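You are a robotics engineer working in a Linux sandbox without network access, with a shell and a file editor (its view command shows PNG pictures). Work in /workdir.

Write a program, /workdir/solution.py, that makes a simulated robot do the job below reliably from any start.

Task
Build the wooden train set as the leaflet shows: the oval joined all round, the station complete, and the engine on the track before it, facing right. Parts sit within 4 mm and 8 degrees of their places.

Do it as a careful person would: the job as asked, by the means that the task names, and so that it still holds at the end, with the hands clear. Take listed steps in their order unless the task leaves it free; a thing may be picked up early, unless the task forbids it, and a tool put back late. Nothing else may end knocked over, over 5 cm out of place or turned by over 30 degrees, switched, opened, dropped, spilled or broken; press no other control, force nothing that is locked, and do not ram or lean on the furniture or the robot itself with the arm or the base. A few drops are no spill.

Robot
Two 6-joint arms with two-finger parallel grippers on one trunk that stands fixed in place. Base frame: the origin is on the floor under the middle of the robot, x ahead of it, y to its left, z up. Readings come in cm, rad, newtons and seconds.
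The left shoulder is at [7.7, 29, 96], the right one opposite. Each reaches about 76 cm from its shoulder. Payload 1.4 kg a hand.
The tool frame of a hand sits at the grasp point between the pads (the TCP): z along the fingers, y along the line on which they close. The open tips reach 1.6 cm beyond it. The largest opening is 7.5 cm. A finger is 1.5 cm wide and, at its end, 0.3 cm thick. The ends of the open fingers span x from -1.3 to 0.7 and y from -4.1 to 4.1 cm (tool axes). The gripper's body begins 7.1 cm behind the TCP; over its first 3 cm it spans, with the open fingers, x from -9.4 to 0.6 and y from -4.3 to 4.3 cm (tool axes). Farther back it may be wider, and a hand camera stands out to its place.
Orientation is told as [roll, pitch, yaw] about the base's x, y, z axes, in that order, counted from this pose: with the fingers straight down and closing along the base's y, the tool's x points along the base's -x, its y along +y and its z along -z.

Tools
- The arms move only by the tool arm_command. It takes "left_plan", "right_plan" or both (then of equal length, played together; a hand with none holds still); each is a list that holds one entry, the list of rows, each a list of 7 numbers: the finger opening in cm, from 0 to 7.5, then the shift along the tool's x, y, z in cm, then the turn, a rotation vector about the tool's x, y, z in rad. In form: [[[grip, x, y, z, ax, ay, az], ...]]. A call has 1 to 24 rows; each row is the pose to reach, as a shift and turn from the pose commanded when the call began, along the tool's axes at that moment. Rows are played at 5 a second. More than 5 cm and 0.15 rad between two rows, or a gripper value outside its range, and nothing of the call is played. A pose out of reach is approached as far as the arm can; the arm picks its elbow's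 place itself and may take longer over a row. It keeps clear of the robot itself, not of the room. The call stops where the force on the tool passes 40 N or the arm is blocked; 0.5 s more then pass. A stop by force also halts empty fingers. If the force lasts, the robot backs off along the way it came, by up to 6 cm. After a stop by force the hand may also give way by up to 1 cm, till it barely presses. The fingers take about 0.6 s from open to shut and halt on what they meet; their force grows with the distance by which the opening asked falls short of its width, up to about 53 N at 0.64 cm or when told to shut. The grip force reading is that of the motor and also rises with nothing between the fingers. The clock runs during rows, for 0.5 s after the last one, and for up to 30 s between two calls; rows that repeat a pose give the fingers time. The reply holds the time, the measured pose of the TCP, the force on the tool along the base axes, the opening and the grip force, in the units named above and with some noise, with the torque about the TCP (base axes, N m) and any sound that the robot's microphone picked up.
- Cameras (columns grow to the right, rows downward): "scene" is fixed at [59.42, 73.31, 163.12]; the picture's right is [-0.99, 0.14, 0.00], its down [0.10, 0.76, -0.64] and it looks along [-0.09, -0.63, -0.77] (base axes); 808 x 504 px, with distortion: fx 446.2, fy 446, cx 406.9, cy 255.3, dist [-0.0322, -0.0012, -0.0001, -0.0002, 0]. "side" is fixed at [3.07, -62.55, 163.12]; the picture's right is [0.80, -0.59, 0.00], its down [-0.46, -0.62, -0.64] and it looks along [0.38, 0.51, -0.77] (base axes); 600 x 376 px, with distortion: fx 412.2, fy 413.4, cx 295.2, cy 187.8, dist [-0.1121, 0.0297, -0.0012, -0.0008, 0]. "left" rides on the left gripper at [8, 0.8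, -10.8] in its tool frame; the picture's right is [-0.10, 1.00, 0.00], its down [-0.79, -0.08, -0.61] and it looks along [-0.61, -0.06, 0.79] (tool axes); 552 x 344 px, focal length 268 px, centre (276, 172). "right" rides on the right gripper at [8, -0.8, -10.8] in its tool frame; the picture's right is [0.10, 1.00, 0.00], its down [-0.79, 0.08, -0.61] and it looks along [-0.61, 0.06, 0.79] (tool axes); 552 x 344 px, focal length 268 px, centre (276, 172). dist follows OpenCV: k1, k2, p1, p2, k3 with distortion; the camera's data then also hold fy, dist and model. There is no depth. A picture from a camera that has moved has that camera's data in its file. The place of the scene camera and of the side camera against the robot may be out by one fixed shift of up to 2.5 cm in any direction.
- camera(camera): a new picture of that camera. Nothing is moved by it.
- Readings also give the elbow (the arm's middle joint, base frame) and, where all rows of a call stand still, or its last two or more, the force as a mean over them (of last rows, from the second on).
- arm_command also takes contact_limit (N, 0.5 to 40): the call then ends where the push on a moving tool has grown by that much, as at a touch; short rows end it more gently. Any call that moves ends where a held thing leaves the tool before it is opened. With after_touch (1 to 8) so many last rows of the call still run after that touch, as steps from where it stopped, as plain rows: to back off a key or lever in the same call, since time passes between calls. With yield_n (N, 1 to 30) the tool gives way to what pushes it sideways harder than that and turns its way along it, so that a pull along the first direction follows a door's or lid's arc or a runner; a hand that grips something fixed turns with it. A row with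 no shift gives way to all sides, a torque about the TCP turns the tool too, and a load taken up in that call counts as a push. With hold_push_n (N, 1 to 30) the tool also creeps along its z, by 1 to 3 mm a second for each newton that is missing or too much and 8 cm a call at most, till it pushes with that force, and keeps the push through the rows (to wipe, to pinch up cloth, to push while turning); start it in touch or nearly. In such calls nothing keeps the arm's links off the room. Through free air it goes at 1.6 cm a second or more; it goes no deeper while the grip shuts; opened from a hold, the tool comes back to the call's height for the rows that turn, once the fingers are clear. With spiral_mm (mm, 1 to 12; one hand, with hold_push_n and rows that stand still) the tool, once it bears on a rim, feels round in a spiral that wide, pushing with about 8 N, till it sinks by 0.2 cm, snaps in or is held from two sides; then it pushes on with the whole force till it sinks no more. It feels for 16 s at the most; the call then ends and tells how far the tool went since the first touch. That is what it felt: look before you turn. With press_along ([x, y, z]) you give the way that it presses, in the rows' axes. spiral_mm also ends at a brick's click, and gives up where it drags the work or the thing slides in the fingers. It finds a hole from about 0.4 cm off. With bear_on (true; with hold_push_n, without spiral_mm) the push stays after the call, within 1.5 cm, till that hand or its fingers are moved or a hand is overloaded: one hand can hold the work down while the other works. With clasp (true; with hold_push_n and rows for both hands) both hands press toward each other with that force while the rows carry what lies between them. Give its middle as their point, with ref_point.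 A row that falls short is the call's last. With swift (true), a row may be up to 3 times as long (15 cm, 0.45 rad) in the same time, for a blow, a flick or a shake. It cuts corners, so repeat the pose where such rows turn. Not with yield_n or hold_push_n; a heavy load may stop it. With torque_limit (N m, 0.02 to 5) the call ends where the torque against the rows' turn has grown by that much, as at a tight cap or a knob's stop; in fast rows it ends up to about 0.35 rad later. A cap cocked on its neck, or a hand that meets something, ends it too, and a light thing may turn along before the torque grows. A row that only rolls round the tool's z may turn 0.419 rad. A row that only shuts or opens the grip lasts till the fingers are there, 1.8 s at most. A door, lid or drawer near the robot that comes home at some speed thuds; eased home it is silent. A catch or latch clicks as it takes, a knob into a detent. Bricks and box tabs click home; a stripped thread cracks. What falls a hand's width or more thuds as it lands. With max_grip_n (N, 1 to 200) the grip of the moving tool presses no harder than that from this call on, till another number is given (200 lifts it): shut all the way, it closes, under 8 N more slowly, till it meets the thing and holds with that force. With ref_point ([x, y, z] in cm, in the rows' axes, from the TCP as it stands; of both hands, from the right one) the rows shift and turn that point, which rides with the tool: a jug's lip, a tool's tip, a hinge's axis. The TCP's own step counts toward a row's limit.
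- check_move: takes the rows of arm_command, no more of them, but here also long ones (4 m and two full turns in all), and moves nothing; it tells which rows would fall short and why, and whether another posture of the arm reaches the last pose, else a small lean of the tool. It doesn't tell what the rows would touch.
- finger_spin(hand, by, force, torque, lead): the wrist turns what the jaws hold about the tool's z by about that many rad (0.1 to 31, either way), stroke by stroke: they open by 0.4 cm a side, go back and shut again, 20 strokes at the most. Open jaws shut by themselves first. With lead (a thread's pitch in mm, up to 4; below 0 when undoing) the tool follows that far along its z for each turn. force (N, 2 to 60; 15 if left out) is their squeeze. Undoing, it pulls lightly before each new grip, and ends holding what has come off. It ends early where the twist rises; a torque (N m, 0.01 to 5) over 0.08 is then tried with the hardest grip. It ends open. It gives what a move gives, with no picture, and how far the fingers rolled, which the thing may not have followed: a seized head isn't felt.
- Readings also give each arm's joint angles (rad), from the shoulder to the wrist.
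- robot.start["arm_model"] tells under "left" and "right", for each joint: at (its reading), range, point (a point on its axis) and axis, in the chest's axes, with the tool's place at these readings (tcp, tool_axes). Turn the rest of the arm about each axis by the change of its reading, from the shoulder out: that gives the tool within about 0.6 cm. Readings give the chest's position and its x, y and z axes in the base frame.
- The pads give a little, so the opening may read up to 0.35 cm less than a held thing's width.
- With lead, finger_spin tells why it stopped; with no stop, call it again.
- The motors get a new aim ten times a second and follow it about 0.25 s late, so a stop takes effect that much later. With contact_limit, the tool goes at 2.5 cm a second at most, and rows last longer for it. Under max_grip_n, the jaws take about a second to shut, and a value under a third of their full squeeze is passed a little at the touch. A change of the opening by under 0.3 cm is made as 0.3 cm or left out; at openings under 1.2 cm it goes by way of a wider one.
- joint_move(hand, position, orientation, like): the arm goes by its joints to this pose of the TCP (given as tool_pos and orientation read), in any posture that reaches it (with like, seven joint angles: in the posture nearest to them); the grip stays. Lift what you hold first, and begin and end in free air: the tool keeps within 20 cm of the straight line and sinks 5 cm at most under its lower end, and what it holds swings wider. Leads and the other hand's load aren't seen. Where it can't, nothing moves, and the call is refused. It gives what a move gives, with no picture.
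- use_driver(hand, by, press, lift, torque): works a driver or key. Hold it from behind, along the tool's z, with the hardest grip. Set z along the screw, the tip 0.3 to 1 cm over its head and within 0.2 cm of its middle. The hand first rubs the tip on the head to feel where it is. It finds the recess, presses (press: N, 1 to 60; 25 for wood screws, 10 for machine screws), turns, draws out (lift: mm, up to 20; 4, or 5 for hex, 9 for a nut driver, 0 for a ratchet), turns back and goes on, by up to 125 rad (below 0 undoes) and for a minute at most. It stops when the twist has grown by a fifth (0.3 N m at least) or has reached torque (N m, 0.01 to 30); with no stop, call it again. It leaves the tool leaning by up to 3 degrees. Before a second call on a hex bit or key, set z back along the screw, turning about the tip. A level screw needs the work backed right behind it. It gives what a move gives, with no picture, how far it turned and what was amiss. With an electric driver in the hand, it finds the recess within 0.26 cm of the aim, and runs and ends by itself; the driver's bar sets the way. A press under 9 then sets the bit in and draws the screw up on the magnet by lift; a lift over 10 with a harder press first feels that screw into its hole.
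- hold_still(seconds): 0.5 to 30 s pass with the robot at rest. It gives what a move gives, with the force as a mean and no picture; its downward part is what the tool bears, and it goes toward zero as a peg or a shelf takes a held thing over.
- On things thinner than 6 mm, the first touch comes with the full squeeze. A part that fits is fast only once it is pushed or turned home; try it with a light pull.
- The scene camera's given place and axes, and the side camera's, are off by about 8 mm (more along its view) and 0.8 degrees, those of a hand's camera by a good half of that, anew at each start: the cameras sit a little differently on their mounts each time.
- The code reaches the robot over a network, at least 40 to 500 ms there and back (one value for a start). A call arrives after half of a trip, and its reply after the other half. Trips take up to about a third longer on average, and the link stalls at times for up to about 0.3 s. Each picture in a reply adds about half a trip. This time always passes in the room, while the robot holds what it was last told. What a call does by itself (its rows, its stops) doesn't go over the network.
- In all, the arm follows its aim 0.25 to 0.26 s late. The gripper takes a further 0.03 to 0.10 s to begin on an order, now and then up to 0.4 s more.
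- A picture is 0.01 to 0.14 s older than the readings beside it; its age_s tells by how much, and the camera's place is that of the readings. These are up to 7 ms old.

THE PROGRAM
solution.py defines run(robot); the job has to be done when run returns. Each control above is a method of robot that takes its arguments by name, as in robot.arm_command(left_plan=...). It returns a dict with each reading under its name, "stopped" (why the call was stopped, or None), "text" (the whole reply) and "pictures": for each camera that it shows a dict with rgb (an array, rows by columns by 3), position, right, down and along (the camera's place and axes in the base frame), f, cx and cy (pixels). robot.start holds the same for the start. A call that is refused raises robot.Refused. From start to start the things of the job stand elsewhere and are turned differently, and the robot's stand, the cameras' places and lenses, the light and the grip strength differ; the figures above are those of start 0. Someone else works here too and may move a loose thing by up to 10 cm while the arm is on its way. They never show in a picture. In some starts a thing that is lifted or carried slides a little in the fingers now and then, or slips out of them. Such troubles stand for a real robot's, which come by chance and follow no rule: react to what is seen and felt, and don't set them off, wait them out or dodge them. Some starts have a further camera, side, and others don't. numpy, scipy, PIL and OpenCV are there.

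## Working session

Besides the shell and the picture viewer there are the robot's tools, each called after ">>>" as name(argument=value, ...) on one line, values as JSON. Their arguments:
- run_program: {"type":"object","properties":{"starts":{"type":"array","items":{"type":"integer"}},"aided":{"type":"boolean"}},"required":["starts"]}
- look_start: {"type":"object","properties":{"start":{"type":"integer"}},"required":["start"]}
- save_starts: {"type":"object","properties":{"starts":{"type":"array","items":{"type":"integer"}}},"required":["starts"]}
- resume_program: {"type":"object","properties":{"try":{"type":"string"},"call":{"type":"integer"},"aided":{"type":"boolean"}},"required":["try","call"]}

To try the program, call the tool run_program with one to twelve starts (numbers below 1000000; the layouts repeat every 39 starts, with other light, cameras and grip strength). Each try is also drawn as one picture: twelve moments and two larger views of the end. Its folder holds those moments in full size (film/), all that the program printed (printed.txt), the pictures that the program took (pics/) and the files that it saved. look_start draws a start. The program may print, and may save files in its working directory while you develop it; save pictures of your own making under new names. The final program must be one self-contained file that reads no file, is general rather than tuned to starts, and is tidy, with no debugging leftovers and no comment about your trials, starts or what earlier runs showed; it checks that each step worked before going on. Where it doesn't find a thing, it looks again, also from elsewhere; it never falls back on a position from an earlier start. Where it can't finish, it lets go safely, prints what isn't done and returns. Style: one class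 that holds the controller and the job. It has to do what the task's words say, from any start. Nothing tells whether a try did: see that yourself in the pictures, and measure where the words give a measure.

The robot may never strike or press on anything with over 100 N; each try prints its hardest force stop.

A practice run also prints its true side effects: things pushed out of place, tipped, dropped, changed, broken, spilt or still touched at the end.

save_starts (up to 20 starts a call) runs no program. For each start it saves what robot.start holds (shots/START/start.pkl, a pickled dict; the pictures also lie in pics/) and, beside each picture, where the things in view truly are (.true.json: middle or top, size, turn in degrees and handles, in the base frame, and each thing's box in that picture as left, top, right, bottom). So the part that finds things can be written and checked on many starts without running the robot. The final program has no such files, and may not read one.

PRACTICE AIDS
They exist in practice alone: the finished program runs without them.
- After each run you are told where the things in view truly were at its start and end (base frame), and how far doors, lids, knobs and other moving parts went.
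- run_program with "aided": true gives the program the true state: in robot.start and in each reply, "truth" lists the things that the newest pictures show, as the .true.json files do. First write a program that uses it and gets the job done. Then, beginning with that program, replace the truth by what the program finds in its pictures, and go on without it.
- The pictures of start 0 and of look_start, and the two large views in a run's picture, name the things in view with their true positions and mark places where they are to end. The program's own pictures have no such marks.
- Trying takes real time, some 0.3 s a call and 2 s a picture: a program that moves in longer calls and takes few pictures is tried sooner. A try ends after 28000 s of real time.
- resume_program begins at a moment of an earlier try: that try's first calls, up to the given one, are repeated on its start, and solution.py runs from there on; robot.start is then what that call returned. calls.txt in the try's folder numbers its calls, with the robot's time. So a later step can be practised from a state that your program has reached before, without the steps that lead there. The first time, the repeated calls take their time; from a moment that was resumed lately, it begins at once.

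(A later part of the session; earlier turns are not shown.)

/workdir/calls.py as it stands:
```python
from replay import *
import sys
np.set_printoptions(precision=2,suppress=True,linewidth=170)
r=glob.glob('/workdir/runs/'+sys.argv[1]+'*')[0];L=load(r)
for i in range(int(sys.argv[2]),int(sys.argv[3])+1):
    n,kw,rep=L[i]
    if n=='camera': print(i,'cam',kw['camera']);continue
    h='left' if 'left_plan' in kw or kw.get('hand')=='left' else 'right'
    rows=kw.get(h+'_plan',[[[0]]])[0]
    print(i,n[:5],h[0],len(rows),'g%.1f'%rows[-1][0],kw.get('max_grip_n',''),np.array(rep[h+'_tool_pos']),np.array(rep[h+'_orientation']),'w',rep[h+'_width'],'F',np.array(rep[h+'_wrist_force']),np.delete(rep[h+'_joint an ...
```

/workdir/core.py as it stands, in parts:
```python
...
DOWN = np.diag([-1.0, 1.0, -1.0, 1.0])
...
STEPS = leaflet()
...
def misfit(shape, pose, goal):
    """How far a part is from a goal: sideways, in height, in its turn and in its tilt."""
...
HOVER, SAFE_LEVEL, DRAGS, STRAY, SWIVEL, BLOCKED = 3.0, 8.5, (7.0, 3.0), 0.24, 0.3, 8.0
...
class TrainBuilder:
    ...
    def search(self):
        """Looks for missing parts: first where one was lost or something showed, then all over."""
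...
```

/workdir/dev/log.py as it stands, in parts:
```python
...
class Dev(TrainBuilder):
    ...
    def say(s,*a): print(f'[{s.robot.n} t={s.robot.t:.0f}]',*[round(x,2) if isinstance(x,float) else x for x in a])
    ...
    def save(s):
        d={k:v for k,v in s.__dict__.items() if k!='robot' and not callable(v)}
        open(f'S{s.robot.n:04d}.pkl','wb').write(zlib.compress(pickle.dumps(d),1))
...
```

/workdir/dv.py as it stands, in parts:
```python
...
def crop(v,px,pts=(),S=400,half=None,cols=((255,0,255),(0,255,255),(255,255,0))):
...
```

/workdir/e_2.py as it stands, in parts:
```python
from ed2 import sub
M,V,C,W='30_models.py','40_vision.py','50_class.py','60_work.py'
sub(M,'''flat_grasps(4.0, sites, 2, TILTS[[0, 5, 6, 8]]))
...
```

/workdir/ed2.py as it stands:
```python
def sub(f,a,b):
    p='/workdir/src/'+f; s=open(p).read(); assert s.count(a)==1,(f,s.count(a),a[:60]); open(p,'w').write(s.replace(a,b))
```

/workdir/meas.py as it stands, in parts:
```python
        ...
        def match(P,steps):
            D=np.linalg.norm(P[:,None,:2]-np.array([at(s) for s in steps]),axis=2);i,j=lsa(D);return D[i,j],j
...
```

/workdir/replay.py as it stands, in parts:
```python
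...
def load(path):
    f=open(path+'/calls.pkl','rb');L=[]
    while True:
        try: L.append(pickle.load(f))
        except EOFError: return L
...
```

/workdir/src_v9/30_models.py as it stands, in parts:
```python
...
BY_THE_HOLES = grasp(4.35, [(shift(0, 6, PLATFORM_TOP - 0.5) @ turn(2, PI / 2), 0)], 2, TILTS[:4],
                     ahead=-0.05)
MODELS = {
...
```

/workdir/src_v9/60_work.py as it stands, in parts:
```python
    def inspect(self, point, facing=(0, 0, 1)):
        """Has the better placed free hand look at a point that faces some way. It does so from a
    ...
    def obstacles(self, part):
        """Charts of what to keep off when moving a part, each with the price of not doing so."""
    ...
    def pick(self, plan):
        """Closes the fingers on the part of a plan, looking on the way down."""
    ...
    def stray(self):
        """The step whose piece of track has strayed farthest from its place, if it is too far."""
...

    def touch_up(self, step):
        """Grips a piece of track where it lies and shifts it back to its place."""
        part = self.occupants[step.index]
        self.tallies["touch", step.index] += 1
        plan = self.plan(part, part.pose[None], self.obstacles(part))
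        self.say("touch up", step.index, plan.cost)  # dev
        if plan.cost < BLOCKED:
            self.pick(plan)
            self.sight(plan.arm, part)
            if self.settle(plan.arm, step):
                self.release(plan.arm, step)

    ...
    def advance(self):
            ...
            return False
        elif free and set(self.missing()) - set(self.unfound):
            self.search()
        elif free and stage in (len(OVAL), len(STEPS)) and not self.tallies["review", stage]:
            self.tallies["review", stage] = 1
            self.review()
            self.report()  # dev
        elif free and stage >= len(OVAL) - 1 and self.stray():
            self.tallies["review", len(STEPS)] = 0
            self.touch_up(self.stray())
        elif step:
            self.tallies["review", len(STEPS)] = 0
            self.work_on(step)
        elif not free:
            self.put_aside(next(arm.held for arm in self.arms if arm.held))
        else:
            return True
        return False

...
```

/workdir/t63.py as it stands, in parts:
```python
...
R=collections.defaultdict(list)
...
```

```bash
cd /workdir && python3 calls.py 052_start220 69 75 | cut -c1-110; python3 calls.py 052_start220 83 87 | cut -c1-110; python3 calls.py 052_start228 70 76 | cut -c1-110;  python3 calls.py 052_start228 84 88 | cut -c1-110; python3 - <<'EOF'
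from PIL import Image
import glob
S=[('220',74),('220',86),('220',97),('228',75),('228',86),('230',59)]
M=Image.new('RGB',(500*3,400*2))
for k,(r,n) in enumerate(S):
    c=sorted(glob.glob(f'runs/052_start{r}/L*.jpg'));g=[x for x in c if int(x[-8:-4])<=n][-1];print(g[-8:],end=' ')
    M.paste(Image.open(g).crop((302,200,802,600)),((k%3)*500,(k//3)*400))
M.save('v/s.png')
EOF
```

```text
69 cam right
70 arm_c r 1 g5.8  [46.43 -9.71 77.76] [-0.04 -0.03  1.72] w 5.79 F [0.4 0.3 1. ]  
71 arm_c r 1 g5.8  [46.59 -9.63 78.  ] [-0.04 -0.02  1.72] w 5.79 F [-1.8 -0.1  1.2]  
72 arm_c r 2 g5.8  [46.55 -9.52 77.52] [-0.04 -0.03  1.72] w 5.78 F [-5.9 -2.8  4.3]  
73 arm_c r 1 g5.8  [46.6  -9.57 77.57] [-0.04 -0.03  1.72] w 5.78 F [-0.4  0.1  2.6]  
74 arm_c r 1 g5.8  [46.6  -9.59 77.55] [-0.04 -0.02  1.72] w 5.78 F [-3.7 -1.8  2.7]  
75 arm_c r 2 g0.0  [46.67 -9.59 77.55] [-0.04 -0.03  1.72] w 0.0 F [-0.9 -0.2  3.5]  
83 arm_c r 1 g5.8  [46.52 -9.65 77.85] [-0.04 -0.02  1.72] w 5.74 F [ 1.  -0.9  0.1]  
84 arm_c r 2 g5.8  [46.56 -9.62 77.54] [-0.04 -0.02  1.72] w 5.73 F [-1.7 -0.8  3. ]  
85 arm_c r 1 g5.8  [46.57 -9.65 77.55] [-0.04 -0.02  1.72] w 5.74 F [-4.3 -2.6  2. ]  
86 arm_c r 1 g5.8  [46.56 -9.59 77.56] [-0.04 -0.02  1.72] w 5.73 F [-0.7  0.   2. ]  
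87 arm_c r 2 g0.0  [46.61 -9.55 77.56] [-0.04 -0.02  1.72] w 0.0 F [-0.4  0.2  3. ]  
70 cam left
71 arm_c l 1 g5.8  [43.21  5.72 77.7 ] [-0.02  0.02  0.06] w 5.74 F [-6.3  3.5  0.1]  
72 arm_c l 1 g5.8  [43.16  5.52 77.76] [-0.02  0.01  0.06] w 5.74 F [ 0.5 -0.6 -1.6]  
73 arm_c l 3 g5.8  [43.29  5.54 77.54] [-0.02  0.01  0.06] w 5.74 F [0.1 0.4 3.1]  
74 arm_c l 1 g5.8  [43.29  5.54 77.54] [-0.02  0.01  0.06] w 5.74 F [0.1 0.2 2.1]  
75 arm_c l 1 g5.8  [43.29  5.54 77.54] [-0.02  0.01  0.06] w 5.74 F [-1.1  0.6  1.5]  
76 arm_c l 2 g0.0  [43.34  5.54 77.55] [-0.02  0.01  0.06] w 0.0 F [-1.1 -0.5  3. ]  
84 arm_c l 1 g5.8  [42.96  5.43 77.79] [-0.03 -0.16  0.06] w 5.78 F [0.2 0.4 0.6]  
85 arm_c l 2 g5.8  [42.94  5.39 77.32] [-0.03 -0.16  0.06] w 5.78 F [ 1.4 -1.   2.1]  
86 arm_c l 1 g5.8  [42.84  5.45 77.15] [-0.03 -0.16  0.06] w 5.78 F [-1.3  0.8 -0.4]  
87 arm_c l 2 g0.0  [42.9   5.37 77.02] [-0.03 -0.16  0.06] w 4.29 F [ 0.7 -0.2  0.7]  
88 arm_c l 3 g0.0  [42.68  5.71 79.43] [-0.02 -0.15  0.06] w 4.29 F [ 0.   0.6 -6.4]  
0069.jpg 0082.jpg 0094.jpg 0070.jpg 0083.jpg 0053.jpg 
```

View /workdir/v/s.png

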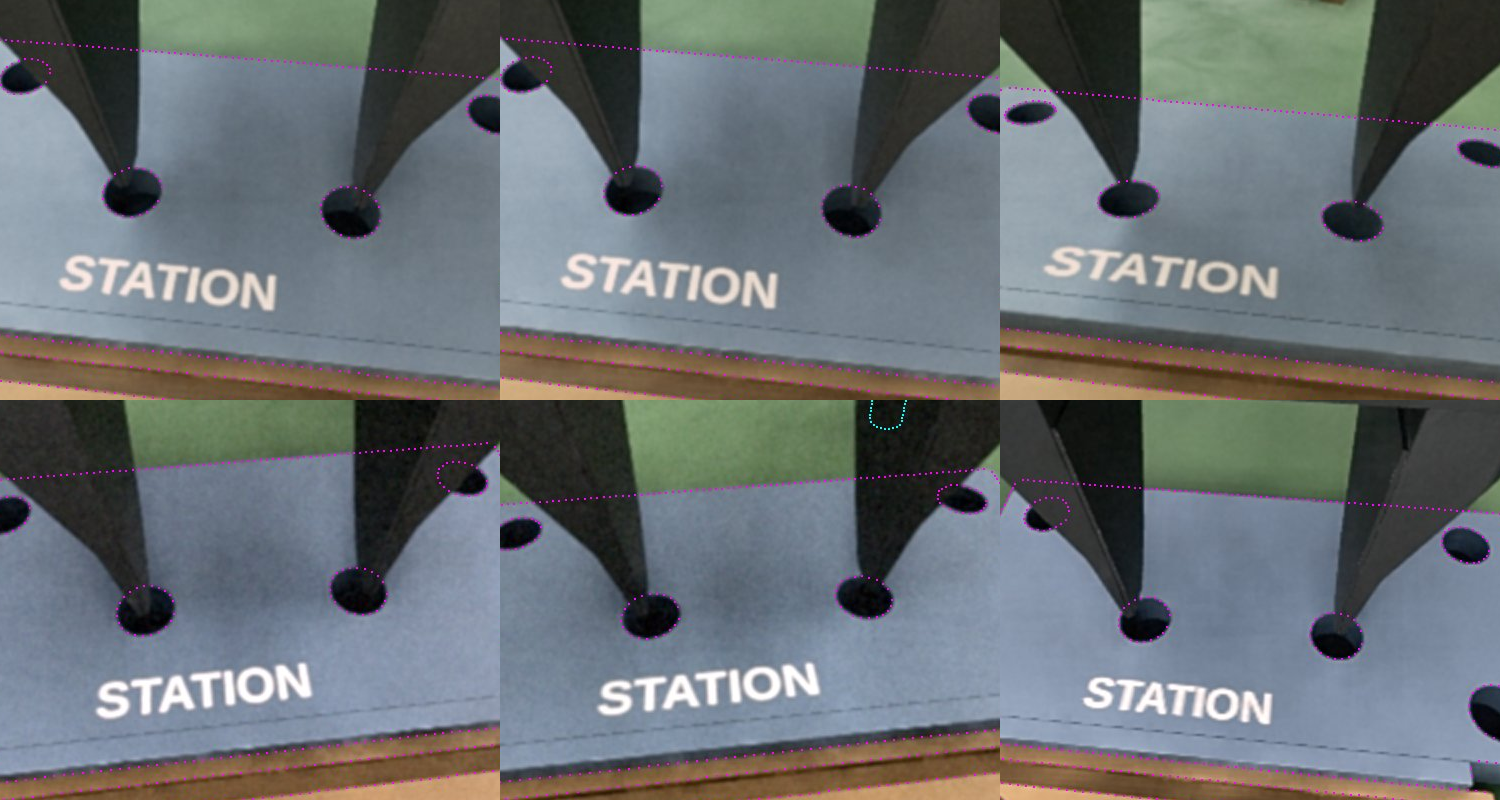

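```bash
cd /workdir && cat > t64.py <<'EOF'
from replay import *
import re
np.set_printoptions(precision=1,suppress=True,linewidth=150)
rows=[]
for r in sorted(glob.glob('runs/04[3-9]_*')+glob.glob('runs/05*_*')):
    if not os.path.exists(r+'/log.txt') or os.path.exists(r+'/off') or not os.path.exists(r+'/calls.pkl'): continue
    T=open(r+'/log.txt').read().splitlines();f=open(r+'/calls.pkl','rb');L=[]
    for i,l in enumerate(T):
        m=re.match(r'  \[(\d+)\] grip station (\w) d=\[(.*?)\]',l)
        if not m: continue
        n=int(m[1])
        while len(L)<=n+1: L.append(pickle.load(f))
        h='left' if m[2]=='l' else 'right';R=Rotation.from_euler('xyz',L[n][2][h+'_orientation']).as_matrix()@DOWN[:3,:3]
        ax=R[:,:2]*[[1],[1],[0]];ax/=np.linalg.norm(ax,axis=0)
        d=np.array(m[3].split(),float);ok='lifted' in T[i+1]
        e=np.array(re.search(r'd=\[(.*?)\]',T[i+1])[1].split(),float) if ok else np.zeros(3)*np.nan
        rows.append((round(np.degrees(np.arcsin(R[2,0]))/5)*5,*(d@ax),d[2],*(e@ax),e[2],float(ok or 'did not close' not in T[i+1])))
A=np.array(rows)
for t in np.unique(A[:,0]):
    B=A[A[:,0]==t];g=B[:,-1]>0
    print('tilt',t,'n',len(B),'ok',g.sum(),'grip ok',B[g,1:4].mean(0),B[g,1:4].std(0),'lifted',np.nanmean(B[g,4:7],0),np.nanstd(B[g,4:7],0))
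print(A[A[:,-1]==0][:,:4].round(1).tolist())
print(A[(A[:,-1]>0)&(A[:,3]<-2)][:,:7].round(1).tolist())
EOF
python3 t64.py
```

```text
tilt -20.0 n 6 ok 6 grip ok [-0.4 -0.3 -0.5] [0.6 0.4 0.8] lifted [-0.  -0.1 -0.1] [0.6 0.3 1.4]
tilt -15.0 n 6 ok 5 grip ok [ 0.2  0.5 -1.8] [0.5 0.9 1.5] lifted [ 0.3  0.2 -1.6] [1.  0.2 1.5]
tilt -10.0 n 4 ok 4 grip ok [-0.2  0.5 -0.7] [0.8 0.7 1.4] lifted [ 0.   0.1 -0.1] [0.6 0.2 1.7]
tilt -5.0 n 6 ok 4 grip ok [-0.6 -0.  -2.1] [0.7 0.3 0.5] lifted [-0.4  0.1 -2.1] [0.5 0.1 0.3]
tilt 0.0 n 30 ok 21 grip ok [-0.7 -0.2 -1.3] [0.7 0.7 1. ] lifted [-0.9  0.1 -1.2] [0.6 0.2 0.7]
tilt 5.0 n 3 ok 2 grip ok [ 0.5 -0.5 -1.6] [0.2 0.2 0.6] lifted [-0.1  0.1 -1.3] [0.  0.  0.8]
tilt 15.0 n 1 ok 1 grip ok [-1.5  0.7 -2. ] [0. 0. 0.] lifted [-1.1 -0.3 -2.1] [0. 0. 0.]
[[0.0, -0.0, -0.4, -4.8], [5.0, -0.5, -0.2, -5.3], [0.0, -0.3, -0.6, -4.3], [0.0, -0.7, 0.7, -5.0], [0.0, -0.4, -0.6, -5.0], [0.0, 0.0, 0.2, -4.7], [-5.0, 0.6, 0.1, -4.6], [-15.0, -0.6, 0.1, -5.1], [-5.0, 0.1, -0.0, -4.8], [0.0, 0.9, 0.2, -4.5], [0.0, 0.1, 0.2, -5.1], [0.0, -0.1, 0.1, -5.4], [0.0, 1.2, 0.8, -3.2]]
[[0.0, -0.1, 0.4, -4.6, nan, nan, nan], [0.0, 0.3, 0.2, -2.3, 0.2, -0.1, -2.8], [-15.0, 0.5, -0.0, -3.6, 0.5, 0.3, -3.1], [-15.0, 0.7, 1.1, -2.8, 1.6, 0.2, -2.6], [-15.0, 0.5, -0.8, -2.4, 0.3, 0.1, -2.6], [-5.0, -1.4, -0.2, -2.2, -1.3, -0.0, -2.1], [5.0, 0.7, -0.7, -2.2, -0.1, 0.1, -2.1], [-5.0, -1.3, -0.5, -2.8, -0.2, 0.1, -2.4], [-10.0, 0.7, 1.3, -2.7, 1.0, 0.2, -3.0]]
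```

```bash
cd /workdir && python3 - <<'EOF'
from ed2 import sub
sub('30_models.py','ahead=-0.05)','ahead=0.05)')
from PIL import Image,ImageDraw
import glob
c=sorted(glob.glob('runs/052_start227/L*.jpg'));g=[x for x in c if 292<int(x[-8:-4])<=298 or 368<int(x[-8:-4])<=390]
M=Image.new('RGB',(460*3,287*((len(g)+2)//3)))
for k,f in enumerate(g):
    im=Image.open(f).resize((460,287));ImageDraw.Draw(im).text((3,3),f[-8:-4],fill=(255,255,0));M.paste(im,((k%3)*460,(k//3)*287))
M.save('v/s.png')
EOF
python3 calls.py 052_start227 369 386 | cut -c1-100 | grep -v cam
```

```text
369 arm_c l 17 g3.8  [25.03 40.97 94.97] [ 0.   -0.01  0.  ] w 3.81 F [-0.9 -0.5 -1. ]  
370 arm_c r 16 g5.4  [ 46.19 -15.3   83.47] [-0.01  0.53 -1.74] w 5.39 F [-0.6 -0.7  1.4]  
372 arm_c r 3 g5.4  [ 45.75 -14.87  76.96] [-0.03  0.54 -1.75] w 5.39 F [-1.  -0.4  1.6]  
374 arm_c r 1 g5.4  [ 45.85 -14.81  76.52] [-0.02  0.54 -1.74] w 5.39 F [ 0.4 -0.9  0.4]  
375 arm_c r 2 g5.4  [ 45.8  -14.88  75.5 ] [-0.03  0.54 -1.75] w 5.39 F [-0.4  0.5  1.1]  
376 arm_c r 2 g0.0  [ 45.85 -14.71  75.67] [-0.03  0.55 -1.75] w 4.09 F [1.1 1.  1.8]  
378 arm_c r 1 g0.0  [ 45.71 -14.71  77.56] [-0.04  0.55 -1.76] w 4.06 F [ 0.1 -0.5 -3.2]  
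379 joint r 1 g0.0  [ 45.63 -14.65  77.51] [-0.05  0.55 -1.76] w 4.06 F [ 1.4 -0.6  0.1]  
381 arm_c r 20 g0.0  [ 33.95 -29.78  86.37] [-0.07  0.01 -0.13] w 4.06 F [ 5.8  0.5 -1.1]  
382 arm_c r 18 g0.0  [ 30.29 -43.07  77.96] [-0.01  0.59  1.32] w 4.06 F [-0.4 -0.5  1.7]  
384 arm_c r 4 g0.0  [ 30.06 -43.24  76.24] [-0.01  0.59  1.32] w 4.06 F [-1.2  1.4  5.2]  
385 arm_c r 2 g5.2  [ 30.02 -43.22  76.28] [0.   0.59 1.32] w 5.15 F [-0.9  0.7 -0.1]  
386 arm_c r 2 g5.2  [ 30.1  -43.29  78.38] [-0.01  0.59  1.32] w 5.15 F [ 0.4  0.8 -1.8]  
```

View /workdir/v/s.png

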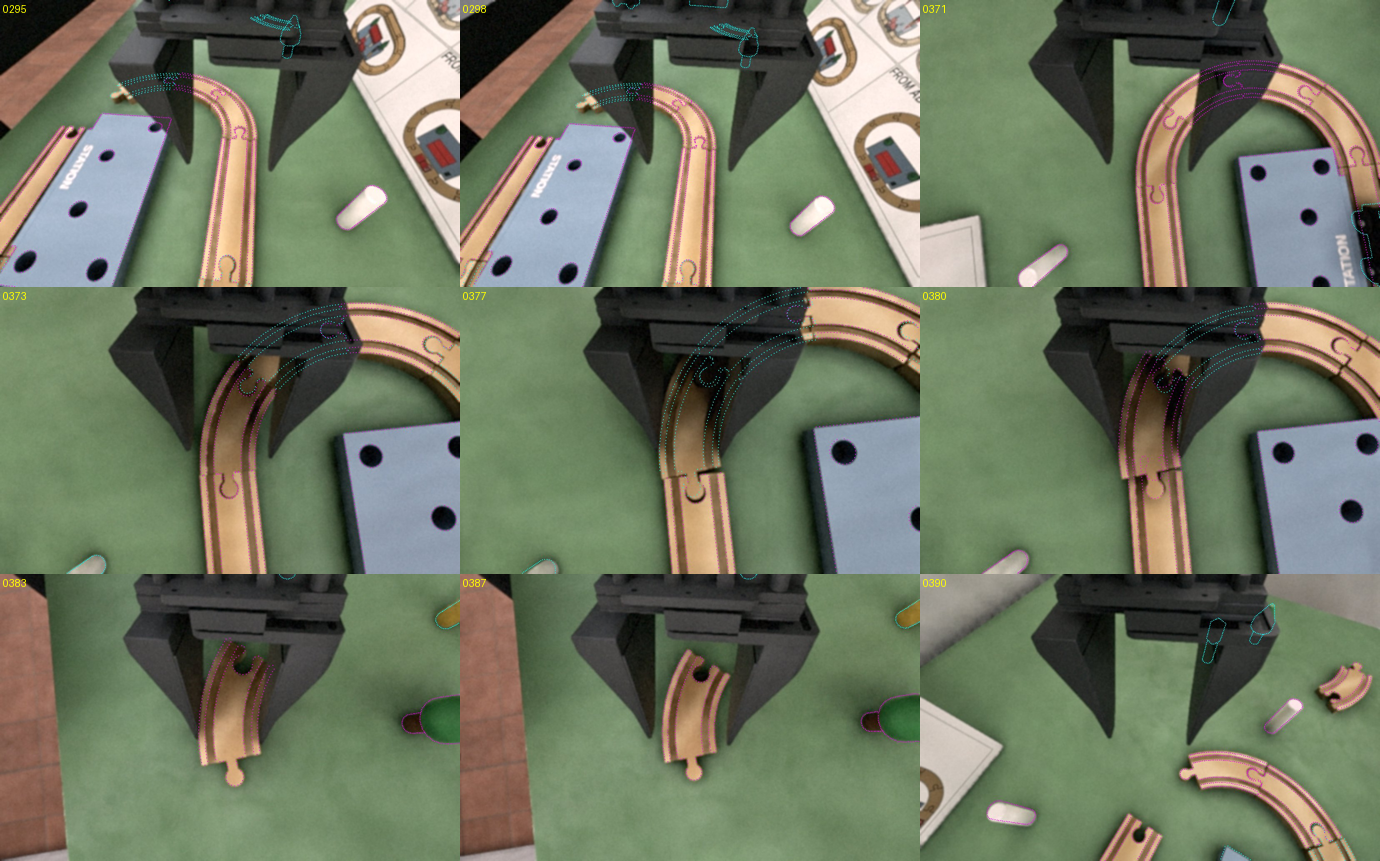

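```bash
cd /workdir && python3 - <<'EOF'
from ed2 import sub
sub('60_work.py','''    def touch_up(self, step):
        """Grips a piece of track where it lies and shifts it back to its place."""
        part = self.occupants[step.index]
        self.tallies["touch", step.index] += 1
        plan = self.plan(part, part.pose[None], self.obstacles(part))
        self.say("touch up", step.index, plan.cost)  # dev
        if plan.cost < BLOCKED:
            self.pick(plan)
''','''    def touch_up(self):
        """If a closer look bears out that a piece of track has strayed, grips it where it lies and
        shifts it back to its place. An awkward grip is for one that is far off."""
        self.inspect((self.site @ self.stray().pose)[:3, 3])
        step = self.stray()
        self.say("stray", step and step.index)  # dev
        if not step:
            return
        part = self.occupants[step.index]
        self.tallies["touch", step.index] += 1
        plan = self.plan(part, part.pose[None], self.obstacles(part))
        far = misfit(part.shape, part.pose, self.site @ step.pose).middle > STRAY + 0.08
        self.say("touch up", step.index, plan.cost, far)  # dev
        if plan.cost < (BLOCKED if far else BLOCKED / 2):
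            self.tallies["review", len(STEPS)] = 0
            self.pick(plan)
''')
sub('60_work.py','''            self.tallies["review", len(STEPS)] = 0
            self.touch_up(self.stray())
''','''            self.touch_up()
''')
EOF
python3 build.py rec log main
```

```text
(no output)
```

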